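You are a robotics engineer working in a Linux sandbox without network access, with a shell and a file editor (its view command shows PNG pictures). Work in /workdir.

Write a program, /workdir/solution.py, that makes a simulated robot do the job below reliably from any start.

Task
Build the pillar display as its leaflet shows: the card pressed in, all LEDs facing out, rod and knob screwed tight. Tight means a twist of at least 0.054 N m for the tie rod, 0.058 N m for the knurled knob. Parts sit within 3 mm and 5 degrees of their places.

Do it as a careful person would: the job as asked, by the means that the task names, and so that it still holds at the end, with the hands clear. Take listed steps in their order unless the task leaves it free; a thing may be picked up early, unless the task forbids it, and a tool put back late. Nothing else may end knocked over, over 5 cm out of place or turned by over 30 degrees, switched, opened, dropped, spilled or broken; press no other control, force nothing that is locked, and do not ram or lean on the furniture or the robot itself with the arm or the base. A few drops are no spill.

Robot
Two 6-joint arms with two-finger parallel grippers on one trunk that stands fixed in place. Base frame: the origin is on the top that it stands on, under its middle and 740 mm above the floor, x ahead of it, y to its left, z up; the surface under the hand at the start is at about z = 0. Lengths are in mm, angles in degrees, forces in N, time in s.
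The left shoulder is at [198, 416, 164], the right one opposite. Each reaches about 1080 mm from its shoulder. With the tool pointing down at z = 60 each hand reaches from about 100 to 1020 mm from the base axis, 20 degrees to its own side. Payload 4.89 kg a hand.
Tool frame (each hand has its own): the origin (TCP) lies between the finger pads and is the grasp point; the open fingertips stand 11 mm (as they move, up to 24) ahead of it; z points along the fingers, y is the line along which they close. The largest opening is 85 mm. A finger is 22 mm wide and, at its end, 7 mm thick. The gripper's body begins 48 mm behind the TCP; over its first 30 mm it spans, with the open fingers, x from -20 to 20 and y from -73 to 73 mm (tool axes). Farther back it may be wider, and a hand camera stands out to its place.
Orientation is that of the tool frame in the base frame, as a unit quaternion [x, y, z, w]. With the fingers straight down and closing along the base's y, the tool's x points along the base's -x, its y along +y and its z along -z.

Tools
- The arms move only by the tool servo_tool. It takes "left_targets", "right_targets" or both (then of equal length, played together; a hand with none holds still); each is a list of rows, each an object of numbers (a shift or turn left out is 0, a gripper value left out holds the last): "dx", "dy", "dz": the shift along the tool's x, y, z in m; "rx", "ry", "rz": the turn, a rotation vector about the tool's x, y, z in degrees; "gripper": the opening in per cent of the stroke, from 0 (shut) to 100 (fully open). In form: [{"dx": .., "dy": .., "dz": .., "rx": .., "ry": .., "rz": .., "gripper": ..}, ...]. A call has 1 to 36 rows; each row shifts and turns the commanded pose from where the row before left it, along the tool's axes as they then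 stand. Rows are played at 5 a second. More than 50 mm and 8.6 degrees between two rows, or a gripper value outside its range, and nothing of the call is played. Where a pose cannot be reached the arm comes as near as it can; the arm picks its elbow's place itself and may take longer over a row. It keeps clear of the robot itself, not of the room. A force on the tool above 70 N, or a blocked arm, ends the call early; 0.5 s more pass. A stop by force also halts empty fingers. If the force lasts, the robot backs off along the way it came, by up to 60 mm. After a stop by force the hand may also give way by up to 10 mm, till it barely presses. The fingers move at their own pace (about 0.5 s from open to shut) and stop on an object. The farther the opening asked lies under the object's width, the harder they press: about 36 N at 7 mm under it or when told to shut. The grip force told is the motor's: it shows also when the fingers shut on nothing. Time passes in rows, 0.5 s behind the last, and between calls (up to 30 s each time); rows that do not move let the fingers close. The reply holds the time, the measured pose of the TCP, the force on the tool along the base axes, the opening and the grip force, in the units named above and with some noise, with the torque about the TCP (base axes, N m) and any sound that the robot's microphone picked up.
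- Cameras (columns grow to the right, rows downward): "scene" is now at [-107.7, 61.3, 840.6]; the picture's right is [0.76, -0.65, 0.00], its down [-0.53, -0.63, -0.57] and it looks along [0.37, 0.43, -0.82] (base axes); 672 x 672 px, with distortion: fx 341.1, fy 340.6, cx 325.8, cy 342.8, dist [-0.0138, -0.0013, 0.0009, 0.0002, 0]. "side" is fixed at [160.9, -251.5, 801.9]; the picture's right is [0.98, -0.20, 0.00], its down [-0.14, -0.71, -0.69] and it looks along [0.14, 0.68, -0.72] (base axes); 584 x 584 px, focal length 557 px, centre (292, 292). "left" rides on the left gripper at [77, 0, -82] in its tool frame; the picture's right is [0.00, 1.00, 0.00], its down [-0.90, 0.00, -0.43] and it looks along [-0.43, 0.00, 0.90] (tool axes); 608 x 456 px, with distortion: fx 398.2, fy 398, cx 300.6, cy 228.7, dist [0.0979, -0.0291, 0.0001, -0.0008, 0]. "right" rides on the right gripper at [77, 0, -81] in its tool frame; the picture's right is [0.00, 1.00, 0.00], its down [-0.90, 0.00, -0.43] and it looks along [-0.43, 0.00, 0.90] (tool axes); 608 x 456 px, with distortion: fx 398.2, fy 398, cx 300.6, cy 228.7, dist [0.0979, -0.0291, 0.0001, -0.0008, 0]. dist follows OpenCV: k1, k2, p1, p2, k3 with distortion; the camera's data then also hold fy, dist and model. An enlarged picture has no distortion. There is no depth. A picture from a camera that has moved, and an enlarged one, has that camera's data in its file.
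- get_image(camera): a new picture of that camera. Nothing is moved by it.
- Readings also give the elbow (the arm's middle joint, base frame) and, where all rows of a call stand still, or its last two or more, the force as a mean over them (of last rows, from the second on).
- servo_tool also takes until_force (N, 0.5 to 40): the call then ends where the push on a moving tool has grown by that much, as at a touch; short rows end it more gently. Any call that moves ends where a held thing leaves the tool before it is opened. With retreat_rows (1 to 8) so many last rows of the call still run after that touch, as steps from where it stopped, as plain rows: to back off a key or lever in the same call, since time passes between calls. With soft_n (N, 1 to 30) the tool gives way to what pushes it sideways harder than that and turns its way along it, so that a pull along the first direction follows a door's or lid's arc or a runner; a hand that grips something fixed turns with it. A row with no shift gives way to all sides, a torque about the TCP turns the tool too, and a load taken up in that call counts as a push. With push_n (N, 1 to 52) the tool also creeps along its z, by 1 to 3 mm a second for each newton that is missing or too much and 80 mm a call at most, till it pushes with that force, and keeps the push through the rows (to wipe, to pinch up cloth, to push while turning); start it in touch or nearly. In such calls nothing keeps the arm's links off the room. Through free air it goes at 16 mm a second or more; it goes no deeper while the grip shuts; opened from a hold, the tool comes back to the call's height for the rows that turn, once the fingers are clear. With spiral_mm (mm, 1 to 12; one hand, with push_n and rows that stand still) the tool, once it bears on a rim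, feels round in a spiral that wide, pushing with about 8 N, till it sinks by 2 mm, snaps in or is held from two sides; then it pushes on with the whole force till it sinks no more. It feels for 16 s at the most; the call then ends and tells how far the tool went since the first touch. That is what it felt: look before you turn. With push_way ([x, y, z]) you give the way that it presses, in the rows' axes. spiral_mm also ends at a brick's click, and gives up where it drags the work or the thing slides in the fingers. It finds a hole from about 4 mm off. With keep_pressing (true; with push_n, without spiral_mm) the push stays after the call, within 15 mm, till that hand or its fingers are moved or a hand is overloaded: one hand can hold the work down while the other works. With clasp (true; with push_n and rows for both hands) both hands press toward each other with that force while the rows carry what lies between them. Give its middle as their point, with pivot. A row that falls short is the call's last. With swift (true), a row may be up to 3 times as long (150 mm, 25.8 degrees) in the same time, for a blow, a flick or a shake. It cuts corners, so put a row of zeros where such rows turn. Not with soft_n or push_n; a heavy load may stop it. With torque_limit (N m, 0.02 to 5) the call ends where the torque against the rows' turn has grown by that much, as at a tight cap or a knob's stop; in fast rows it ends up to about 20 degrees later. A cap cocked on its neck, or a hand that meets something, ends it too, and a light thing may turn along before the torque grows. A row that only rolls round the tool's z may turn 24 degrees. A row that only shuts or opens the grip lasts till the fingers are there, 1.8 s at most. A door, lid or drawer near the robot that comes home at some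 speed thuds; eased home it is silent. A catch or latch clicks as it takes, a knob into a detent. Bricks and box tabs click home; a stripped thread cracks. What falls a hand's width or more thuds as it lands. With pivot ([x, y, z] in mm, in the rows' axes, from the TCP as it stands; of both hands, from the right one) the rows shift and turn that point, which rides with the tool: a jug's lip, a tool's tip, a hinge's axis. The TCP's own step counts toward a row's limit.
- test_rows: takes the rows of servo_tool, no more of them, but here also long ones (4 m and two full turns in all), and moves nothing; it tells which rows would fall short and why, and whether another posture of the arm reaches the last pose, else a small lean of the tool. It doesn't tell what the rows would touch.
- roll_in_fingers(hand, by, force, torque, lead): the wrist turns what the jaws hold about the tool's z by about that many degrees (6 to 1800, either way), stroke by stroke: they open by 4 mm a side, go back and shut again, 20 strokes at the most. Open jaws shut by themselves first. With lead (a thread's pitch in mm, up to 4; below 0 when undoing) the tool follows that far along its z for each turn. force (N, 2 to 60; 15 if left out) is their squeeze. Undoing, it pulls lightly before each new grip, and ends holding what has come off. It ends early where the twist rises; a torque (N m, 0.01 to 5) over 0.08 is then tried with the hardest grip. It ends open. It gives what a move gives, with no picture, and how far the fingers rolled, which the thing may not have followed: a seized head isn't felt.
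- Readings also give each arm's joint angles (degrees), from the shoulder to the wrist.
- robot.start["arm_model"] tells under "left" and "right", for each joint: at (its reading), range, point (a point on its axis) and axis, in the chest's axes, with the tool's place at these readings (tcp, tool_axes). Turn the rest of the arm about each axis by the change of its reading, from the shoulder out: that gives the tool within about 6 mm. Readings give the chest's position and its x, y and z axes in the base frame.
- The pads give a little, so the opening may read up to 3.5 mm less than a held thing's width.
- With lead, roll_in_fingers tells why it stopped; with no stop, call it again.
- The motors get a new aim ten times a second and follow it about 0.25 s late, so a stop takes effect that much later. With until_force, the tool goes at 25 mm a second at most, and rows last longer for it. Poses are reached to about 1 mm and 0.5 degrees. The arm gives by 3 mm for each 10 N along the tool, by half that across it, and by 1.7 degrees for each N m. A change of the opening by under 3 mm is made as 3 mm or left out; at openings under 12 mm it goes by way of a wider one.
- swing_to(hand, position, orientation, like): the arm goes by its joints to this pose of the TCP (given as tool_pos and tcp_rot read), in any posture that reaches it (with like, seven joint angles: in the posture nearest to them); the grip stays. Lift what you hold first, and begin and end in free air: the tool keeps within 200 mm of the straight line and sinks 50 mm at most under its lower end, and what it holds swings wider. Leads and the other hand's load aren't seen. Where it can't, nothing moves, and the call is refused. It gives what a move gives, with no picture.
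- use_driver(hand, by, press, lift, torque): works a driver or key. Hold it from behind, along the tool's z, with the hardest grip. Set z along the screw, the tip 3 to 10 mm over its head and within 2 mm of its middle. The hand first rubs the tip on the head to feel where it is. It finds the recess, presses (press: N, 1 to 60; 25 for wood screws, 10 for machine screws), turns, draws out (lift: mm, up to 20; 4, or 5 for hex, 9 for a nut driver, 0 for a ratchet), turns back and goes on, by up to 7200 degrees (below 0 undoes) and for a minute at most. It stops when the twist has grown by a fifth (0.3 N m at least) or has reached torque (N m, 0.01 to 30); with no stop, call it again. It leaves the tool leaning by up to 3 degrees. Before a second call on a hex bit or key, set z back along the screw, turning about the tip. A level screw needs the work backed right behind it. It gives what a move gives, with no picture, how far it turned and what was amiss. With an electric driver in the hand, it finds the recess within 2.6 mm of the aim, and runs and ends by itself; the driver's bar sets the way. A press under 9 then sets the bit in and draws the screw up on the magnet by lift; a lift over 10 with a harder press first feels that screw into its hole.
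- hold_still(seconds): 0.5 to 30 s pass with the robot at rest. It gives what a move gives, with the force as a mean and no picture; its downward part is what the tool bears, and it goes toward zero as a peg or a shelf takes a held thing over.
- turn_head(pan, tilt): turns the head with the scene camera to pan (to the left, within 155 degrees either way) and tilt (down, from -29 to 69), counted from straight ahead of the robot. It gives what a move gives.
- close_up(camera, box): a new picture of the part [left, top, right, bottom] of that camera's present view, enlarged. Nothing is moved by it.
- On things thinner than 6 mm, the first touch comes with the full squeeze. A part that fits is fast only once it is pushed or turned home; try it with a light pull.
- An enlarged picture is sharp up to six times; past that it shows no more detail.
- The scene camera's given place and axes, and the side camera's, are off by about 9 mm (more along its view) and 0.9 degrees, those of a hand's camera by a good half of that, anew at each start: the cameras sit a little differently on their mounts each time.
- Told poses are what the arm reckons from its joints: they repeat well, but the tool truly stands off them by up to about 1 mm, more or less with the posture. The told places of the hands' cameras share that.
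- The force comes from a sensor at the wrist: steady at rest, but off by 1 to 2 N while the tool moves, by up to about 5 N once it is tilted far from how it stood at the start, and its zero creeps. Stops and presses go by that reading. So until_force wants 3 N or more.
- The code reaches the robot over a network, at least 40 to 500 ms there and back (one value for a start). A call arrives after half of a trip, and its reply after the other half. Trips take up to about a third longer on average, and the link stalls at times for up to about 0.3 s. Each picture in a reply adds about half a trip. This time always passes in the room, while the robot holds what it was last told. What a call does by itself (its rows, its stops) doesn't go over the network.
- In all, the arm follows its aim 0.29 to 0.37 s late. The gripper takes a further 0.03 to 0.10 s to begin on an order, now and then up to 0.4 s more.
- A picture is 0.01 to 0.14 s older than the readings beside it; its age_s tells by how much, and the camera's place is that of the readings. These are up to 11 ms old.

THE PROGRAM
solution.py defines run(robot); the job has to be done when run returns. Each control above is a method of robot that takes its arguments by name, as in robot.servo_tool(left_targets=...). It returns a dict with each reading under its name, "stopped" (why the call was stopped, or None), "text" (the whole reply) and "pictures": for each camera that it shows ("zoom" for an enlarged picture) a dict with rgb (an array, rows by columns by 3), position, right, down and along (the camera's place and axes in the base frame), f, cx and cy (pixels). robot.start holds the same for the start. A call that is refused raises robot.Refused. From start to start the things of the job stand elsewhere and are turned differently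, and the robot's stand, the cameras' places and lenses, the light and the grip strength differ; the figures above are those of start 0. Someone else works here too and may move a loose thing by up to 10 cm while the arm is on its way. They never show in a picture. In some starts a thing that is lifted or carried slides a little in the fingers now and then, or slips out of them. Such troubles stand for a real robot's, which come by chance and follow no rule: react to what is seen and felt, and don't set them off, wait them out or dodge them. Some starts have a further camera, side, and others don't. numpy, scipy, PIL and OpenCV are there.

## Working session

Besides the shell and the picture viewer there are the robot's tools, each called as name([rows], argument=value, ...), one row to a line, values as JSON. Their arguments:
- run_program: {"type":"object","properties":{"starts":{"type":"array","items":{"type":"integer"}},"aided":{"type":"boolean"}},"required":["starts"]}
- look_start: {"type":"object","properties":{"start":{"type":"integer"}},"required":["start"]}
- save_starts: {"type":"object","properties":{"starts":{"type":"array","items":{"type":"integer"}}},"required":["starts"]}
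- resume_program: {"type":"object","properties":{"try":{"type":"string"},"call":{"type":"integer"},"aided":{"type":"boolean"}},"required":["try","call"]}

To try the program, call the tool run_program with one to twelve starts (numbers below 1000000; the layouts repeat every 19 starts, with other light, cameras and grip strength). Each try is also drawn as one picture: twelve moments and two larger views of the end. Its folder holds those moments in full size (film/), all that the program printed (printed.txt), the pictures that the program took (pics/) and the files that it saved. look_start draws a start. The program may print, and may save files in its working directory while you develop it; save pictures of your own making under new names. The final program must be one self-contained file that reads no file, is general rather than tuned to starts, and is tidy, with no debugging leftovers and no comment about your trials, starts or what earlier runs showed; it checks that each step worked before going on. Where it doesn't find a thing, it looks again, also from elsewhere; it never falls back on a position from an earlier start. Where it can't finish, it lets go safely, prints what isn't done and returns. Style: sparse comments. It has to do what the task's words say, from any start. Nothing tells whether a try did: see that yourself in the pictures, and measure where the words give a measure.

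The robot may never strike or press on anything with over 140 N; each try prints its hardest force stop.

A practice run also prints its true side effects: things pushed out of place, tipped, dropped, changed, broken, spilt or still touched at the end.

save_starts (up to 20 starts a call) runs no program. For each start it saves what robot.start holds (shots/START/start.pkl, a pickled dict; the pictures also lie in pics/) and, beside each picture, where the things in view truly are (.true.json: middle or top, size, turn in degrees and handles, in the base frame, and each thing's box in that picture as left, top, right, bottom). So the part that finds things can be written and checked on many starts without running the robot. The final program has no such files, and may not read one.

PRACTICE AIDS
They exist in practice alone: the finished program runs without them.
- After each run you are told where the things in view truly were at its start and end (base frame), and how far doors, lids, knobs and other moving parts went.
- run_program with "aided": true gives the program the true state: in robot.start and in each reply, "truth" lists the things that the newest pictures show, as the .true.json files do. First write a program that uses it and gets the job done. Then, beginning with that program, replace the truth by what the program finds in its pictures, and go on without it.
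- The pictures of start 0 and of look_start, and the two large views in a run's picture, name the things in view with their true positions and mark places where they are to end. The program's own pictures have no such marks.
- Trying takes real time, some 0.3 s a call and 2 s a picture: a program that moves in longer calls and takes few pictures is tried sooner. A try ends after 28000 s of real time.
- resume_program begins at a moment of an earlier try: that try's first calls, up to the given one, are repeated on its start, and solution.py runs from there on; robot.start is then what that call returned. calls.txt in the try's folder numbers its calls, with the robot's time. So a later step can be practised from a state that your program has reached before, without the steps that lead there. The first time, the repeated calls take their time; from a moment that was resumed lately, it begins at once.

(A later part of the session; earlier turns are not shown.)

```bash
cd /workdir && ls -la . src dev && wc -l src/*.py && cat src/a_shapes.py
```

```text
.:
total 72
drwxr-xr-x  8 agent agent  4096 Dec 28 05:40 .
drwxr-xr-x 22 root  root   4096 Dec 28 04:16 ..
drwxr-xr-x  2 agent agent  4096 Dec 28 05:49 dev
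drwxr-xr-x  2 agent agent  4096 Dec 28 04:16 pics
drwxr-xr-x 38 agent agent  4096 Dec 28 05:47 runs
drwxr-xr-x 21 agent agent  4096 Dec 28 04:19 shots
-rw-r--r--  1 agent agent 30602 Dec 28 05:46 solution.py
drwxr-xr-x  2 agent agent  4096 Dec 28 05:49 src
drwxr-xr-x  3 agent agent  4096 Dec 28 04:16 start0
-rw-r--r--  1 agent agent   828 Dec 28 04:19 summ.py
-rw-r--r--  1 agent agent  1049 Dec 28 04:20 summ2.py

dev:
total 76
drwxr-xr-x 2 agent agent 4096 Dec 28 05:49 .
drwxr-xr-x 8 agent agent 4096 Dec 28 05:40 ..
-rw-r--r-- 1 agent agent 1351 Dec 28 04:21 base0.py
-rw-r--r-- 1 agent agent 2993 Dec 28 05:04 base1.py
-rw-r--r-- 1 agent agent  260 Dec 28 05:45 build.py
-rw-r--r-- 1 agent agent 1229 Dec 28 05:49 det_test.py
-rw-r--r-- 1 agent agent  176 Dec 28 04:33 he4.npy
-rw-r--r-- 1 agent agent  855 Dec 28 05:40 layouts.py
-rw-r--r-- 1 agent agent 1100 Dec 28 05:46 lib.py
-rw-r--r-- 1 agent agent 1034 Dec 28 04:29 m1.py
-rw-r--r-- 1 agent agent 1587 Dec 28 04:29 m2.py
-rw-r--r-- 1 agent agent 1556 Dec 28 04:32 m3.py
-rw-r--r-- 1 agent agent 2693 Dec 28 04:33 m4.py
-rw-r--r-- 1 agent agent 4108 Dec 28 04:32 meas.py
-rw-r--r-- 1 agent agent  774 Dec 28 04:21 mont.py
-rw-r--r-- 1 agent agent 1705 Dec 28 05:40 plan_test.py
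-rw-r--r-- 1 agent agent  280 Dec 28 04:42 t.py
-rw-r--r-- 1 agent agent 1080 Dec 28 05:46 tail_survey.py

src:
total 64
drwxr-xr-x 2 agent agent 4096 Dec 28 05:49 .
drwxr-xr-x 8 agent agent 4096 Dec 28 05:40 ..
-rw-r--r-- 1 agent agent 6344 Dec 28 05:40 a_shapes.py
-rw-r--r-- 1 agent agent 9810 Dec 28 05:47 b_arm.py
-rw-r--r-- 1 agent agent 4120 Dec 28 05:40 c_plan.py
-rw-r--r-- 1 agent agent 9279 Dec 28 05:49 d_view.py
-rw-r--r-- 1 agent agent 7568 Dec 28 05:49 e_find.py
-rw-r--r-- 1 agent agent 7813 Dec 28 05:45 f_rig.py
  189 src/a_shapes.py
  185 src/b_arm.py
   90 src/c_plan.py
  183 src/d_view.py
  151 src/e_find.py
  162 src/f_rig.py
  960 total
"""Builds the pillar display: card, tie rod, four posts, four LED modules, cap and knob.

Lengths are in mm and angles in degrees; poses are 4 x 4 matrices.
"""
import itertools
import math
import re

import cv2
import numpy as np
from scipy.optimize import least_squares
from scipy.spatial.transform import Rotation

UP = np.array([0.0, 0.0, 1.0])


class Trouble(Exception):
    """A step did not work."""


# ---------------------------------------------------------------- poses

def shift(x=0.0, y=0.0, z=0.0):
    T = np.eye(4)
    T[:3, 3] = x, y, z
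    return T


def turn(x=0.0, y=0.0, z=0.0):
    T = np.eye(4)
    T[:3, :3] = Rotation.from_rotvec([x, y, z], degrees=True).as_matrix()
    return T


def flat(x, y, yaw, z=0.0):
    return shift(x, y, z) @ turn(z=yaw)


def twist(v):
    return shift(*v[:3]) @ turn(*v[3:6])


def untwist(T):
    return np.r_[T[:3, 3], Rotation.from_matrix(T[:3, :3]).as_rotvec(degrees=True)]


def apply(T, points):
    return np.asarray(points, float) @ T[:3, :3].T + T[:3, 3]


def yaw_of(T):
    return math.degrees(math.atan2(T[1, 0], T[0, 0]))


def norm(v):
    return np.linalg.norm(v, axis=-1)


def gap(A, B):
    """Distance and angle between two poses."""
    v = untwist(inv(A) @ B)
    return norm(v[:3]), norm(v[3:])


def blend(A, B, f):
    v = untwist(inv(A) @ B)
    return A @ twist(f * v)


inv = np.linalg.inv
DOWN = turn(y=180)


# ---------------------------------------------------------------- the kit

def box(hx, hy, z0, z1, x=0.0, y=0.0):
    return np.array([[x - hx, y - hy, z0], [x + hx, y + hy, z1]], float)


def outline(hx, hy, z, x=0.0, y=0.0):
    c = [(x + i * hx, y + j * hy, z) for i, j in ((-1, -1), (1, -1), (1, 1), (-1, 1))]
    return [(c[k], c[(k + 1) % 4]) for k in range(4)]


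def uprights(hx, hy, z0, z1, x=0.0, y=0.0):
    return [((x + i * hx, y + j * hy, z0), (x + i * hx, y + j * hy, z1)) for i in (-1, 1) for j in (-1, 1)]


def circle(r, z, x=0.0, y=0.0, n=16):
    c = [(x + r * math.cos(a), y + r * math.sin(a), z) for a in np.linspace(0, 2 * math.pi, n + 1)]
    return list(zip(c, c[1:]))


class Shape:
    """Boxes, round pieces (radius, foot, top) and the edges that show in pictures."""

    def __init__(self, boxes=(), rounds=(), edges=()):
        self.boxes = np.array(list(boxes) + [box(r, r, a, b) for r, a, b in rounds])
        self.screens = np.array(list(boxes) + [box(0.7 * r, 0.7 * r, a, b) for r, a, b in rounds])
        self.rounds = rounds
        self.edges = np.array(edges, float).reshape(-1, 2, 3)
        self.bounds = np.array([self.boxes[:, 0].min(0), self.boxes[:, 1].max(0)])
        self.height = self.bounds[1, 2]


CORNERS = ((1, 1), (-1, 1), (-1, -1), (1, -1))
POST_HOLES = ((0, -32), (0, 32), (-55, -32), (-55, 32))
RACK_SLOTS = (-81, -27, 27, 81)

SHAPES = {
    'base': Shape(
        [box(65, 65, 0, 34), box(20.1, 4.5, 34, 42, y=17)],
        edges=outline(65, 65, 34) + outline(20.1, 4.5, 42, y=17)
        + [e for i, j in CORNERS for e in outline(8.95, 8.95, 34, 37.5 * i, 37.5 * j)]),
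    'holder': Shape([box(80, 55, 0, 28)], edges=outline(80, 55, 28)),
    'rack': Shape([box(50, 105, 0, 28)], edges=outline(50, 105, 28)),
    'card': Shape(
        [box(20, 1, 7, 59), box(16, 1, 0, 7), box(13, 3.5, 34, 52)],
        edges=outline(20, 1, 59) + uprights(20, 1, 7, 59) + outline(20, 1, 7) + outline(16, 1, 0)),
    'rod': Shape(rounds=[(6, 7, 121), (3, 121, 157), (3, 0, 7)]),
    'post': Shape([box(7.5, 7.5, 0, 141)], edges=uprights(7.5, 7.5, 2, 139)),
    'module': Shape(
        [box(30, 2.5, 0, 120, y=-4), box(33.5, 1.5, 0, 120), box(25, 2.5, 3, 117, y=4)],
        edges=outline(30, 2.5, 120, y=-4) + uprights(30, 2.5, 0, 120, y=-4) + outline(30, 2.5, 0, y=-4)),
    'cap': Shape(
        [box(49.5, 49.5, 0, 12), box(17, 17, 12, 26)],
        edges=outline(49.5, 49.5, 12) + outline(17, 17, 26) + circle(3.4, 26, n=8)),
    'knob': Shape(rounds=[(13.6, 0, 17)]),
}

SEATS = {
    'card': [shift(0, 17, 35.5)],
    'rod': [shift(z=26.5)],
    'post': [shift(37.5 * i, 37.5 * j, 14) for i, j in CORNERS],
    'module': [turn(z=a) @ shift(0, -37.5, 34) for a in (0, 90, 180, 270)],
    'cap': [shift(z=148.5)],
    'knob': [shift(z=174.5)],
}
# How far above its seat a part meets the mouth that takes it.
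STROKE = {'card': 6.5, 'rod': 7.5, 'post': 20, 'module': 121, 'cap': 35, 'knob': 9}
# Turns about its own axis that leave a part the same.
TURNS = {'card': (0,), 'post': range(0, 360, 90), 'module': (0,), 'cap': range(0, 360, 90),
         'rod': range(0, 360, 45), 'knob': range(0, 360, 45)}
ORDER = ('card', 'rod') + ('post',) * 4 + ('module',) * 4 + ('cap', 'knob')


class Thing:
    """A thing that lies on the table (no parent) or rides on another thing or in a hand."""

    def __init__(self, kind, local, parent=None):
        self.kind, self.local, self.parent = kind, local, parent
        self.shape = SHAPES[kind]
        self.home = None if parent is None else (parent, local)

    @property
    def T(self):
        return self.local if self.parent is None else self.parent.T @ self.local

    def attach(self, parent, T):
        self.parent = parent
        self.local = T if parent is None else inv(parent.T) @ T

    def middle(self):
        return apply(self.T, self.shape.bounds.mean(0))


def stock(holder, rack):
    """The parts as they come, standing in the two holders."""
    parts = [Thing('card', shift(55, 32, 4), holder), Thing('rod', shift(54, -33, 4), holder)]
    parts += [Thing('post', shift(x, y, 4), holder) for x, y in POST_HOLES]
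    return parts + [Thing('module', shift(0, y, 4), rack) for y in RACK_SLOTS]


def box_distances(points, T, boxes):
    """Signed distance from each point to the nearest of the boxes at pose T."""
    p = (points - T[:3, 3]) @ T[:3, :3]
    best = np.inf
    for low, high in boxes:
        d = np.abs(p - (low + high) / 2) - (high - low) / 2
        best = np.minimum(best, norm(np.maximum(d, 0)) + np.minimum(d.max(-1), 0))
    return best


def fill(low, high, largest):
    """Balls (x, y, z, radius) that fill a box."""
    low, high = np.minimum(low, high), np.maximum(low, high)
    r = min((high - low).min() / 2, largest)
    axes = [np.linspace(a + r, b - r, math.ceil((b - a - 2 * r) / (1.5 * r) - 1e-6) + 1) for a, b in zip(low, high)]
    return np.array([(*p, r) for p in itertools.product(*axes)])
```

```bash
cd /workdir && cat src/b_arm.py src/c_plan.py
```

```text
# ---------------------------------------------------------------- the arms

PAD = 12.0  # a grasp's point lies this far ahead of the TCP
MAST = np.array([(0, 0, 35, 62), (45, 0, 100, 45), (-55, 0, 100, 45)]
                + [(13 - 0.2 * z, 0, z, 40) for z in range(140, 800, 50)] + [(-140, 0, 860, 100)], float)


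def finger_boxes(opening):
    half = opening / 2
    tip = math.sqrt(57 ** 2 - (half - 5) ** 2) - 32.5
    one = [((-11, half, tip - 7), (11, half + 7, tip)), ((-11, half, tip - 38), (11, half + 14, tip - 6)),
           ((-14, half + 2, tip - 58), (14, half + 32, tip - 40)), ((-18, 20, -84), (18, 65 + opening / 8, -56)),
           ((-18, half / 2 + 8, -58), (18, half / 2 + 48, tip - 58))]
    one = np.array(one, float)
    return np.sort(np.concatenate([one, one * (1, -1, 1)]), axis=1)


def hand_balls(opening, known={}):
    """The gripper and its camera as balls in the tool frame, margins included."""
    key = round(opening)
    if key not in known:
        balls = [fill(low, high, 5 if high[2] > -30 else 10) for low, high in finger_boxes(key)]
        balls = np.concatenate(balls) + (0, 0, 0, 1)
        body = [(0, 0, -74, 28), (0, 22, -74, 27), (0, -22, -74, 27), (0, 0, -115, 44), (0, 0, -155, 46),
                (83, 0, -96, 26), (55, 0, -112, 22), (-44, 0, -102, 31)]
        known[key] = np.concatenate([balls, body])
    return known[key]


def part_balls(shape):
    return np.concatenate([fill(low, high, 9) for low, high in shape.boxes if (high - low).min() > 5]
                          or [fill(*shape.bounds, 9)])


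class Arm:
    """A UR5e in its elbow-up posture.

    A config is (heading, reach and height of the wrist, pitch, lean, roll), angles in radians.
    """
    UPPER, FORE, SHOULDER, ASIDE, WRIST, TOOL = 425.0, 392.0, 164.0, 134.0, 100.0, 242.0
    HOUSING = (70.0, 115.0, 160.0)

    def __init__(self, name, foot):
        self.name, self.foot = name, np.array([foot[0], foot[1], 0.0])
        self.side = -1.0 if name == 'left' else 1.0
        self.column = np.array([(*foot[:2], z, r) for z, r in ((15, 80), (80, 66), (160, 66), (195, 62))])
        self.T, self.aim = np.eye(4), np.eye(4)
        self.opening, self.held = 85.0, None
        self.eye, self.calibrated = np.eye(4), False

    def axes(self, heading, pitch):
        zero = np.zeros_like(heading)
        ahead = np.stack([np.cos(heading), np.sin(heading), zero], -1)
        left = np.stack([-np.sin(heading), np.cos(heading), zero], -1)
        c, s = np.cos(pitch)[..., None], np.sin(pitch)[..., None]
        return ahead, left, c * ahead - s * UP, -s * ahead - c * UP

    def config(self, T):
        x, z = T[..., :3, 0], T[..., :3, 2]
        w = T[..., :3, 3] - self.TOOL * z - self.foot
        reach = np.sqrt(np.maximum(w[..., 0] ** 2 + w[..., 1] ** 2 - self.ASIDE ** 2, 0))
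        heading = np.arctan2(w[..., 1], w[..., 0]) - self.side * np.arctan2(self.ASIDE, reach)
        heading = (heading + math.pi) % (2 * math.pi) - math.pi
        ahead, left, _, _ = self.axes(heading, heading)
        pitch = np.arctan2(-(z * ahead).sum(-1), -z[..., 2])
        link = self.axes(heading, pitch)[2]
        lean = np.arcsin(np.clip((z * left).sum(-1), -1, 1))
        roll = np.arctan2((x * np.cross(z, link)).sum(-1), -(x * link).sum(-1))
        return np.stack([heading, reach, w[..., 2], pitch, lean, roll], -1)

    def pose(self, c):
        heading, reach, height, pitch, lean, roll = np.moveaxis(c, -1, 0)
        ahead, left, link, down = self.axes(heading, pitch)
        z = np.cos(lean)[..., None] * down + np.sin(lean)[..., None] * left
        x = np.sin(roll)[..., None] * np.cross(z, link) - np.cos(roll)[..., None] * link
        T = np.zeros(heading.shape + (4, 4))
        T[..., :3, 0], T[..., :3, 1], T[..., :3, 2], T[..., 3, 3] = x, np.cross(z, x), z, 1
        T[..., :3, 3] = (self.foot + reach[..., None] * ahead + self.side * self.ASIDE * left
                         + height[..., None] * UP + self.TOOL * z)
        return T

    def links(self, T):
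        """For poses T: the room left to the joints' limits, and the links as balls."""
        heading, reach, height, pitch, lean, roll = np.moveaxis(self.config(T), -1, 0)
        ahead, left, link, _ = self.axes(heading, pitch)
        inward = self.side * left
        a, h = reach - self.WRIST * np.cos(pitch), height + self.WRIST * np.sin(pitch) - self.SHOULDER
        span = np.maximum(np.hypot(a, h), 40)
        lift = np.arctan2(a, h) - np.arccos(
            np.clip((span ** 2 + self.UPPER ** 2 - self.FORE ** 2) / (2 * span * self.UPPER), -1, 1))
        room = np.minimum.reduce([
            span - 162, 800 - span, reach - 50, 3 * (166 - np.degrees(np.abs(heading))),
            3 * (168 - np.degrees(np.abs(roll))), 3 * (np.degrees(lift) + 88), 3 * (66 - np.degrees(np.abs(lean)))])
        shoulder = self.foot + self.SHOULDER * UP
        elbow = shoulder + self.UPPER * (np.sin(lift)[:, None] * ahead + np.cos(lift)[:, None] * UP)
        wrist = shoulder + a[:, None] * ahead + h[:, None] * UP
        hand, z = T[:, :3, 3] - self.TOOL * T[:, :3, 2], T[:, :3, 2]
        balls = [(shoulder + s * inward, 64) for s in self.HOUSING]
        balls += [(shoulder + f * (elbow - shoulder) + 138 * inward, 60) for f in np.linspace(0.1, 0.9, 7)]
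        balls += [(elbow + s * inward, 72) for s in (7, 80, 150)]
        balls += [(elbow + f * (wrist - elbow) + 7 * inward, 54) for f in np.linspace(0.15, 0.9, 6)]
        balls += [(wrist + s * inward, 54) for s in (-15, 60, 130)]
        balls += [(wrist + self.ASIDE * inward - 25 * link, 54), (hand - 50 * link, 54),
                  (hand - 20 * z, 54), (hand + 45 * z, 50)]
        return room, np.stack([np.c_[p, np.full(len(p), r)] for p, r in balls], 1)

    def carried(self, T, balls):
        """Balls given in the tool frame, at poses T."""
        points = np.einsum('nij,kj->nki', T[:, :3, :3], balls[:, :3]) + T[:, None, :3, 3]
        return np.concatenate([points, np.broadcast_to(balls[:, 3:], points.shape[:2] + (1,))], -1)

    def body(self, T, opening):
        """The hand as a few large balls, with the margin that the robot keeps to itself."""
        hand = [(0, 0, -80, 44), (0, 0, -120, 54), (83, 0, -96, 38), (-44, 0, -102, 40)]
        for s in (-1, 1):
            hand += [(0, s * (opening / 2 + 7), 8, 27), (0, s * (opening / 2 + 18), -28, 30),
                     (0, s * (50 + opening / 8), -62, 34)]
        return self.carried(T, np.array(hand))


def ball_gaps(a, b):
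    """The least gap between balls a (poses, balls, 4) and balls b, for each pose."""
    d = norm(a[:, :, None, :3] - b[..., None, :, :3]) - a[:, :, None, 3] - b[..., None, :, 3]
    return d.min((1, 2))


class World:
    """What stands where, and how much room an arm has among it."""

    def __init__(self, arms):
        self.arms, self.things, self.fixed = arms, [], []

    def other(self, arm):
        return self.arms[arm is self.arms[0]]

    def on(self, parent, kind=None):
        return [t for t in self.things if t.parent is parent and kind in (None, t.kind)]

    def solids(self, ignore=()):
        loose = [t for t in self.things if not isinstance(t.parent, Arm) and t not in ignore]
        return [(t.T, t.shape.boxes) for t in loose] + self.fixed

    def ball_room(self, balls, ignore=(), cap=40.0):
        room = np.minimum((balls[..., 2] - balls[..., 3]).min(-1) + 1, cap)
        for T, boxes in self.solids(ignore):
            corners = apply(T, list(itertools.product(*zip(boxes[:, 0].min(0), boxes[:, 1].max(0)))))
            reach = balls[..., 3:] + cap
            near = ((balls[..., :3] > corners.min(0) - reach) & (balls[..., :3] < corners.max(0) + reach)).all(-1)
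            if near.any():
                picked = balls[near]
                np.minimum.at(room, np.nonzero(near)[0], box_distances(picked[:, :3], T, boxes) - picked[:, 3])
        return room

    def room(self, arm, poses, opening, ignore=(), load=None):
        """The least free distance at each pose; below zero it is out of reach or touches something."""
        T = np.array(poses).reshape(-1, 4, 4)
        room, links = arm.links(T)
        whole = np.concatenate([links, arm.body(T, opening)], 1)
        columns = np.concatenate([a.column for a in self.arms])
        room = np.minimum.reduce([room, ball_gaps(whole[:, 22:], links[:, :10]) + 2,
                                  ball_gaps(whole[:, 13:], columns), ball_gaps(whole[:, 3:], MAST)])
        live = room > -5
        if live.any():
            hand = hand_balls(opening) if load is None else np.concatenate([hand_balls(opening), load])
            hand = arm.carried(T[live], hand)
            room[live] = np.minimum.reduce([room[live], self.ball_room(links[live], ignore),
                                            self.ball_room(hand, ignore, 20.0)])
            if load is not None:
                robot = np.concatenate([links[live, :10], np.tile(arm.column, (live.sum(), 1, 1))], 1)
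                room[live] = np.minimum(room[live], ball_gaps(hand[:, -len(load):], robot))
        return room

    def swing(self, arm, ignore=()):
        """The headings that the arm can turn to before its shoulder sweeps into something."""
        now = arm.config(arm.T)[0]
        headings = now + np.radians(np.arange(-200, 201))
        inward = arm.side * arm.axes(headings, headings)[1]
        balls = [np.c_[arm.foot + arm.SHOULDER * UP + s * inward, np.full(len(inward), 64)] for s in arm.HOUSING]
        room = self.ball_room(np.stack(balls, 1), ignore)
        tight = room < min(room[200], 1) - 0.01
        above, below = np.nonzero(tight[200:])[0], np.nonzero(tight[200::-1])[0]
        return (headings[201 - below[0]] if len(below) else -math.pi,
                headings[199 + above[0]] if len(above) else math.pi)


# ---------------------------------------------------------------- choosing grasps

class Grasp:
    """Where the tool is in a part's frame."""

    def __init__(self, yaw, tilt, height, width, aside=0.0, cost=0.0, y=0.0):
        self.G = shift(0, y, height) @ turn(z=yaw) @ shift(aside) @ DOWN @ turn(y=tilt) @ shift(z=-PAD)
        self.width = width
        self.cost = cost + (tilt / 15) ** 2 + abs(aside) / 10


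def above(floor, tilt):
    """The grasp's height at which the lower corner of a tilted finger is at floor."""
    t = math.radians(abs(tilt))
    return floor + 12.5 * math.cos(t) + 11 * math.sin(t)


def grasps(kind):
    halves, quarters, eighths = (0, 180), range(0, 360, 90), range(0, 360, 45)
    if kind == 'card':
        return [Grasp(a, t, h, 7, cost=(h - 46) / 4) for a in halves for t in (0, 20, -20, 32, -32) for h in (46, 52)]
    if kind == 'rod':
        return [Grasp(a, 0, 110, 12) for a in eighths]
    if kind == 'post':
        return [Grasp(a, t, 123, 15) for a in quarters for t in (0, 15, -15, 28, -28, 42)]
    if kind == 'module':
        return [Grasp(a, t, 107, 13, math.copysign(s, t), -2) for a in halves
                for t in (24, -24, 32, -32, 42, -42) for s in (0, 5, 10)]
    if kind == 'cap':
        return [Grasp(a, t, above(13.5, t), 34) for a in quarters for t in (0, 14, -14, 28, -28, 42)]
    if kind == 'knob':
        return [Grasp(a, 0, 14.5, 28) for a in eighths]
    return [Grasp(a, t, above(35.5, t), 9, y=17) for a in halves for t in (0, 15, -15, 30, -30, 42)]


def raised(T, height):
    return shift(z=height) @ T


def lift_of(part):
    """How far a part has to rise before it is free."""
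    return 36.0 if part.parent is not None else 25.0


class Option:
    def __init__(self, cost, arm, grasp, target):
        self.cost, self.arm, self.grasp, self.target = cost, arm, grasp, target


class Planner:
    SPARE, LOOSE = 18.0, 8.0  # the opening over a part's width when taking it and when letting go

    def __init__(self, world):
        self.world = world

    def rate(self, arm, strokes, opening, ignore):
        """The cost of each stroke (a list of poses); infinite where it cannot be made."""
        T = np.array(strokes)
        room = self.world.room(arm, T, opening, ignore).reshape(T.shape[:2]).min(1)
        config = arm.config(T)
        low, high = self.world.swing(arm, ignore)
        free = (room >= 0) & (config[..., 0].min(1) >= low) & (config[..., 0].max(1) <= high)
        cost = np.maximum(8 - room, 0) ** 2 / 12 + (np.abs(config[:, 0, 5]) / 2.2) ** 2
        return np.where(free, cost + np.maximum(np.abs(config[:, 0, 1] - 450) - 200, 0) / 60, np.inf)

    def options(self, part, targets, choices, stroke, arms=None):
        """The ways to take a part and set it down at one of the targets, the best first."""
        found = []
        for arm in arms or self.world.arms:
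            width = choices[0].width
            picks = self.rate(arm, [[raised(part.T @ g.G, h) for h in (0, lift_of(part))] for g in choices],
                              width + self.SPARE, [part])
            pairs = [(g, c, T) for g, c in zip(choices, picks) if c < np.inf for T in targets]
            if pairs:
                rises = sorted({0, min(stroke, 18), min(stroke, 45), stroke + 14})
                places = self.rate(arm, [[raised(T @ g.G, h) for h in rises] for g, _, T in pairs],
                                   width + self.LOOSE, [part])
                extra = 0 if arm.calibrated else 4
                found += [Option(g.cost + c + p + extra, arm, g, T) for (g, c, T), p in zip(pairs, places) if p < np.inf]
        return sorted(found, key=lambda o: o.cost)

    def free_seats(self, kind, base):
        taken = [t.local[:3, 3] for t in self.world.on(base, kind)]
        return [S for S in SEATS[kind] if all(norm(S[:3, 3] - p) > 10 for p in taken)]

    def seat_options(self, part, base, arms=None):
        targets = [base.T @ S @ turn(z=a) for S in self.free_seats(part.kind, base) for a in TURNS[part.kind]]
        return self.options(part, targets, grasps(part.kind), STROKE[part.kind], arms)
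```

```bash
cd /workdir && cat src/d_view.py src/e_find.py
```

```text
# ---------------------------------------------------------------- pictures

MOUNT = shift(76.85, 0, -81.6) @ turn(y=-25.4) @ turn(z=90)
HAND_FOCAL, HAND_CENTRE, HAND_SIZE = 398.0, np.array([300.6, 228.7]), np.array([608.0, 456.0])


class View:
    """An undistorted picture with the pose of its camera."""

    def __init__(self, picture, arm=None):
        self.rgb = np.asarray(picture['rgb'], np.float32)
        self.f, self.centre = picture['f'], np.array([picture['cx'], picture['cy']], float)
        self.told = shift(*picture['position'])
        axes = np.array([picture['right'], picture['down'], picture['along']], float).T
        self.told[:3, :3] = Rotation.from_matrix(axes).as_matrix()
        self.arm, self.screens = arm, []
        if arm is not None:
            self.tool = self.told @ inv(MOUNT)
            self.tool[:3, 3] = arm.T[:3, 3]
            self.told = self.tool @ MOUNT
            self.screens.append((self.tool, finger_boxes(arm.opening) + [[-2], [2]]))

    @property
    def T(self):
        return self.told if self.arm is None else self.told @ self.arm.eye

    def pixels(self, points):
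        """The pixels of points given in the camera's frame."""
        return points[..., :2] / np.maximum(points[..., 2:], 1) * self.f + self.centre

    def project(self, points):
        return self.pixels(apply(inv(self.T), points))

    def inside(self, uv, margin=3):
        return ((uv >= margin) & (uv < np.array(self.rgb.shape[1::-1]) - 1 - margin)).all(-1)

    def visible(self, points, screens):
        """Which points are in the picture and not hidden by the boxes."""
        eye, seen = self.T[:3, 3], self.inside(self.project(points), 5)
        for T, boxes in screens + self.screens:
            p, e = apply(inv(T), points), apply(inv(T), eye)
            ray = (e - p) / norm(e - p)[:, None] + 1e-9
            a, b = ((boxes[:, None, 0] + 0.35 - p) / ray), ((boxes[:, None, 1] - 0.35 - p) / ray)
            enter, leave = np.minimum(a, b).max(-1), np.maximum(a, b).min(-1)
            seen &= ~((enter < leave) & (leave > 0) & (enter < norm(e - p))).any(0)
        return seen

    def sample(self, image, uv):
        uv = np.asarray(uv, np.float32)
        grid = uv.reshape(len(uv), -1, 2)
        values = cv2.remap(image, grid[..., 0], grid[..., 1], cv2.INTER_LINEAR)
        return values.reshape(uv.shape[:-1] + image.shape[2:])

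    def colour(self, points):
        return self.sample(cv2.GaussianBlur(self.rgb, (0, 0), 1.0), self.project(points)) + 4


def edges_of(thing, eye):
    """A thing's edges in its own frame, with the outlines of its round pieces as seen from eye."""
    edges = list(thing.shape.edges)
    e = apply(inv(thing.T), eye)
    bearing, distance = math.atan2(e[1], e[0]), max(math.hypot(e[0], e[1]), 1e-6)
    for r, foot, top in thing.shape.rounds:
        half = math.acos(min(r / distance, 1))
        for z in (foot, top):
            facing = (e[2] > top) if z == top else (e[2] < foot)
            span = math.pi if facing else half
            angles = bearing + np.linspace(-span, span, 13 if facing else 7)
            rim = np.c_[r * np.cos(angles), r * np.sin(angles), np.full(len(angles), z)]
            edges += list(np.stack([rim[:-1], rim[1:]], 1)) if span > 0.1 else []
        for a in (bearing - half, bearing + half) if half > 0.1 else ():
            edges.append([(r * math.cos(a), r * math.sin(a), z) for z in (foot, top)])
    return np.array(edges, float).reshape(-1, 2, 3)


class Match:
    """Lays the edges of some things, moved together about a frame, over those in a picture."""

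    def __init__(self, view, things, frame, others=()):
        self.view, self.things, self.frame = view, things, frame
        self.x = np.zeros(6)
        points, tangents, owners = [], [], []
        for k, thing in enumerate(things):
            edges = apply(thing.T, edges_of(thing, view.T[:3, 3]))
            lengths = norm(np.diff(view.project(edges), axis=1)[:, 0])
            for (a, b), length in zip(edges, lengths):
                count = int(np.clip(length / 7, length > 2.5, 40))
                points += [a + (b - a) * (i + 0.75) / (count + 0.5) for i in range(count)]
                tangents += [(b - a) / norm(b - a)] * count
                owners += [k] * count
        points, tangents = np.reshape(points, (-1, 3)), np.reshape(tangents, (-1, 3))
        screens = [(t.T, t.shape.screens) for t in things] + [(t.T, t.shape.boxes + [[-1.5], [1.5]]) for t in others]
        seen = view.visible(points, screens)
        self.owners = np.array(owners, int)[seen]
        self.points = apply(inv(frame), points[seen])
        self.tangents = tangents[seen] @ frame[:3, :3]
        self.fits = np.zeros(len(self.points), bool)
        self.scale = view.f / np.median(norm(points - view.T[:3, 3])) if len(points) else 1.0

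    @property
    def T(self):
        return self.frame @ twist(self.x)

    @property
    def change(self):
        """The motion, in the base frame, that takes the things to where they were seen."""
        return self.T @ inv(self.frame)

    def pixels(self, x, points=None):
        return self.view.project(apply(self.frame @ twist(x), self.points if points is None else points))

    def normals(self):
        t = self.pixels(self.x, self.points + 0.1 * self.tangents) - self.pixels(self.x)
        return t[:, ::-1] * (-1, 1) / np.maximum(norm(t), 1e-9)[:, None]

    def search(self, reach, step=1.2):
        """Tries every twist within reach, on a grid that moves the edges by step at a time."""
        if len(self.points) < 8:
            return self
        grid, moves, uv = [], [], self.pixels(self.x)
        step = max(step * self.scale, 1.5)
        for axis in np.nonzero(reach)[0]:
            moves.append(self.pixels(self.x + np.eye(6)[axis]) - uv)
            count = min(math.ceil(reach[axis] * np.percentile(norm(moves[-1]), 80) / step), 14)
            grid.append(np.linspace(-reach[axis], reach[axis], 2 * count + 1))
        grid = np.array(list(itertools.product(*grid)))
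        image = cv2.GaussianBlur(np.log(self.view.rgb + 15), (0, 0), 0.5 * step)
        gx, gy = (cv2.Sobel(image, cv2.CV_32F, *d) * step / 8 for d in ((1, 0), (0, 1)))
        tensor = np.stack([(gx * gx).sum(2), 2 * (gx * gy).sum(2), (gy * gy).sum(2)], -1)
        pick = slice(None, None, len(uv) // 250 + 1)
        n = self.normals()[pick]
        found = self.view.sample(tensor, uv[pick] + np.einsum('ga,anj->gnj', grid, np.array(moves)[:, pick]))
        across = np.sqrt(np.maximum((found * np.c_[n[:, 0] ** 2, n.prod(1), n[:, 1] ** 2]).sum(-1), 0))
        along = np.sqrt(np.maximum(found[..., 0] + found[..., 2] - across ** 2, 0))
        score = (across / (across + 2 * along + 0.08)).mean(1)
        score *= 1 - 0.04 * ((grid / np.abs(grid).max(0)) ** 2).sum(1)
        self.x[np.nonzero(reach)[0]] += grid[score.argmax()]
        return self

    def find_edges(self, reach):
        """For each point, the best edge across it within reach (pixels)."""
        uv, n = self.pixels(self.x), self.normals()
        across, along = np.arange(-math.ceil(reach) - 1.5, math.ceil(reach) + 1.6, 0.5), np.arange(-2, 3)
        grid = uv[:, None, None] + n[:, None, None] * across[:, None, None] \
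            + (n[:, ::-1] * (1, -1))[:, None, None] * along[:, None]
        profile = self.view.sample(cv2.GaussianBlur(self.view.rgb, (0, 0), 0.8), grid).mean(2)
        slope = norm(profile[:, 3:] - profile[:, :-3]) / 1.5
        across = (across[3:] + across[:-3])[1:-1] / 2
        middle = slope[:, 1:-1]
        peaks = (middle >= slope[:, :-2]) & (middle > slope[:, 2:]) & (middle > 1.8)
        score = peaks * middle * np.exp(-0.5 * (across / (0.7 * reach)) ** 2)
        k, rows = score.argmax(1), np.arange(len(uv))
        a, b, c = slope[rows, k], slope[rows, k + 1], slope[rows, k + 2]
        self.targets = uv + n * (across[k] + 0.25 * np.clip((a - c) / (a - 2 * b + c - 1e-9), -1, 1))[:, None]
        self.across, self.found = n, (score.max(1) > 0) & self.view.inside(uv, 4)

    def errors(self, uv):
        return ((uv - self.targets) * self.across).sum(1)

    def refine(self, sigma, reaches=(1.8, 1.0, 0.6)):
        """Least squares over the twist; sigma is how far each of its parts is thought to be off."""
        if len(self.points) < 8:
            return self
        sigma = np.array(sigma, float)
        free = np.eye(6)[sigma > 0]
        for reach in np.maximum(np.array(reaches) * self.scale, np.linspace(3, 1.5, len(reaches))):
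            self.find_edges(reach)
            noise = reach / 4

            def residuals(v):
                e = self.errors(self.pixels(v @ free))[self.found] / noise
                return np.r_[np.sign(e) * np.sqrt(np.log1p(e ** 2) / 3), v / sigma[sigma > 0]]
            if len(free):
                self.x = least_squares(residuals, free @ self.x, method='lm').x @ free
        self.fits = self.found & (np.abs(self.errors(self.pixels(self.x))) < max(0.8, 0.3 * self.scale))
        return self

    def support(self, thing=None):
        """The share of the visible edge that the picture bears out."""
        fits = self.fits if thing is None else self.fits[self.owners == self.things.index(thing)]
        return fits.sum() / (len(fits) + 4)


# ---------------------------------------------------------------- finding things on the table

CELL = 2.5
# The height of a thing's top, its half sizes, its colour, and the turns that have to be told apart.
TOPS = {'base': (34, 65, 65, 'dark', (0, 90, 180, 270)), 'holder': (28, 80, 55, 'light', (0, 180)),
        'rack': (28, 50, 105, 'light', (0,)), 'cap': (12, 49.5, 49.5, 'red', (0,)), 'knob': (17, 14, 14, 'dark', (0,))}


def ramp(value, low, high):
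    return np.clip((value - low) / (high - low), 0, 1)


def colours(view):
    """How far each pixel is the teal mat, or something dark, light or red that stands on it."""
    if not hasattr(view, 'classes'):
        r, g, b = np.log(cv2.GaussianBlur(view.rgb, (0, 0), 0.9) + 4).transpose(2, 0, 1)
        warm, blue = r - g, b - g
        teal = (warm < -0.22) & (np.abs(blue + 0.03) < 0.13)
        warm, blue = (c - (np.median(c[teal]) if teal.mean() > 0.02 else d) for c, d in ((warm, -0.35), (blue, 0)))
        mat = (1 - ramp(warm, 0.1, 0.24)) * (1 - ramp(np.abs(blue), 0.09, 0.18)) * ramp(warm, -0.5, -0.3)
        sums = cv2.resize(np.dstack([mat * g, mat]), None, fx=0.125, fy=0.125, interpolation=cv2.INTER_AREA)
        sums = cv2.resize(cv2.GaussianBlur(sums, (0, 0), 5) + 1e-3 * sums.mean((0, 1)), g.shape[::-1])
        bright = g - sums[..., 0] / (sums[..., 1] + 1e-9)
        red = ramp(warm, 0.65, 0.95)
        grey = (1 - mat) * (1 - red) * ramp(warm, 0, 0.15)
        view.classes = {'mat': mat, 'red': red, 'dark': grey * ramp(bright, 0, -0.25),
                        'light': grey * ramp(bright, -0.3, -0.05)}
    return view.classes


class Plan:
    """A picture redrawn as seen from above, true for what lies at height z."""

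    def __init__(self, view, z, region, cell=CELL):
        xs, ys = (np.arange(low, high, cell) for low, high in region)
        self.points = np.stack(np.broadcast_arrays(xs[None], ys[:, None], float(z)), -1)
        self.view, self.uv, self.cell = view, view.project(self.points), cell
        self.valid = view.inside(self.uv, 1)

    def __getitem__(self, colour):
        return self.view.sample(colours(self.view)[colour].astype(np.float32), self.uv)

    def mean(self, image, hx, hy, yaw, inner, outer):
        """The mean, about each cell, over the band between two distances from a turned rectangle."""
        reach = math.ceil((math.hypot(hx, hy) + outer) / self.cell)
        x, y = np.meshgrid(*[np.arange(-reach, reach + 1) * self.cell] * 2)
        c, s = math.cos(math.radians(yaw or 0)), math.sin(math.radians(yaw or 0))
        d = np.hypot(x, y) - hx if yaw is None else np.maximum(np.abs(c * x + s * y) - hx, np.abs(c * y - s * x) - hy)
        band = ramp(d - inner, -self.cell / 2, self.cell / 2) * ramp(outer - d, -self.cell / 2, self.cell / 2)
        return cv2.filter2D(image, -1, band / band.sum(), borderType=cv2.BORDER_CONSTANT)

    def peaks(self, scores, yaws, count, apart):
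        best, which = np.max(scores, 0), np.argmax(scores, 0)
        for _ in range(count):
            k = np.unravel_index(best.argmax(), best.shape)
            yield float(best[k]), flat(*self.points[k][:2], yaws[which[k]] or 0)
            best = np.where(norm(self.points - self.points[k]) < apart, -1, best)


def family(thing, things):
    """A thing and all that rides on it."""
    return [thing] + [t for t in things if t.parent is thing]


def detect(view, thing, riders, region):
    """Places at which the picture may show a thing that stands on the table, as (score, pose)."""
    z, hx, hy, colour, turns = TOPS[thing.kind]
    plan = Plan(view, z, region)
    if not plan.valid.any():
        return []
    own, mat, kind = plan[colour], plan['mat'], thing.kind
    filled = (1 - mat) * plan.valid
    if kind == 'knob':
        yaws = [None]
        scores = [plan.mean(own, hx, hy, None, -20, -2) * plan.mean(mat, hx, hy, None, 7, 16)]
    else:
        yaws = range(0, 90 if hx == hy else 180, 4)
        ring = mat if kind != 'base' else (1 - own) * plan.valid
        scores = [(plan.mean(0.6 * own + 0.4 * filled, hx, hy, a, -20, -1) + plan.mean(ring, hx, hy, a, 1, 10) - 1)
                  * np.sqrt(np.abs(plan.mean(own, hx, hy, a, -200, 0))) for a in yaws]
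    kept, found = thing.local, []
    for score, T in plan.peaks(scores, yaws, 3, hx):
        if score < 0.15:
            break
        matches = []
        for a in turns:
            thing.local = T @ turn(z=a)
            match = Match(view, [thing] + riders, thing.local).search((7, 7, 0, 0, 0, 4 * (kind != 'knob')))
            match.refine((8, 8, 6 * (kind != 'knob'), 0, 0, 5 * (kind != 'knob')))
            thing.local = level(match.T)
            matches.append((match.support() * likeness(view, thing, riders), thing.local))
        support, T = max(matches, key=lambda m: m[0])
        found.append((math.sqrt(score * support), T))
    thing.local = kept
    return found


def level(T):
    return flat(T[0, 3], T[1, 3], yaw_of(T))


def likeness(view, thing, riders):
    """Whether the marks that tell a thing's kind and its front are where they should be, from 0 to 1."""
    screens = [(t.T, t.shape.screens) for t in [thing] + riders]

    def seen(T, points):
        points = apply(T, list(points))
        points = points[view.visible(points, screens)]
        return np.log(view.colour(points)) if len(points) else None
    if thing.kind == 'base':
        slot = seen(thing.T, [(x, y, 42) for x in range(-18, 19, 4) for y in (13.5, 20.5)])
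        plate = seen(thing.T, [(x, y, 34) for x in (-55, -20, 20, 55) for y in (-55, -20, 55)])
        if slot is not None and plate is not None:
            return 0.2 + 0.8 * ramp(np.median(slot) - np.median(plate), 0.05, 0.3)
    rods = [t for t in riders if t.kind == 'rod']
    if thing.kind == 'holder' and rods:
        eye = apply(inv(rods[0].T), view.T[:3, 3]) * (1, 1, 0)
        brass = seen(rods[0].T, [5 * eye / norm(eye) + z * UP for z in range(30, 121, 6)])
        if brass is not None:
            return 0.5 + 0.5 * ramp(np.percentile(brass[:, 0] - brass[:, 2], 70), 0.15, 0.4)
    return 1.0


def table_ends(views):
    """The far, left and right ends of the mat."""
    region = ((-100, 1300), (-1800, 1800))
    plans = [Plan(v, 0, region, 10) for v in views]
    mat = np.max([cv2.erode((p['mat'] > 0.6).astype(np.uint8), np.ones((3, 3))) for p in plans], 0)
    count, labels, stats, _ = cv2.connectedComponentsWithStats(mat)
    large = np.isin(labels, [k for k in range(1, count) if stats[k, cv2.CC_STAT_AREA] > 150])
    x, y = plans[0].points[large][:, :2].T
    return np.percentile(x, 99.7) + 10, np.percentile(y, 99.8) + 10, np.percentile(y, 0.2) - 10


def find_leaflet(views, region):
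    """The middle of the leaflet's front edge, with x pointing to its back; None if it is not seen."""
    plans = [Plan(v, 0, region, 5) for v in views]
    seen = np.sum([p.valid for p in plans], 0, np.float32) + 0.1
    mat = np.max([p['mat'] for p in plans], 0)
    paper = np.sum([p['light'] for p in plans], 0) / seen * (1 - mat)
    plan, yaws, scores = plans[0], range(-16, 17, 2), []
    for yaw in yaws:
        back = 15 * flat(0, 0, yaw)[:2, 0] / plan.cell
        bands = [plan.mean(image, 12, 205, yaw, -200, 0) for image in (paper, mat)]
        paper_behind, mat_before = (cv2.warpAffine(image, np.c_[np.eye(2), s * back], image.shape[::-1])
                                    for image, s in zip(bands, (-1, 1)))
        scores.append(paper_behind * mat_before)
    score, T = next(plan.peaks(scores, yaws, 1, 0))
    return T if score > 0.15 else None
```

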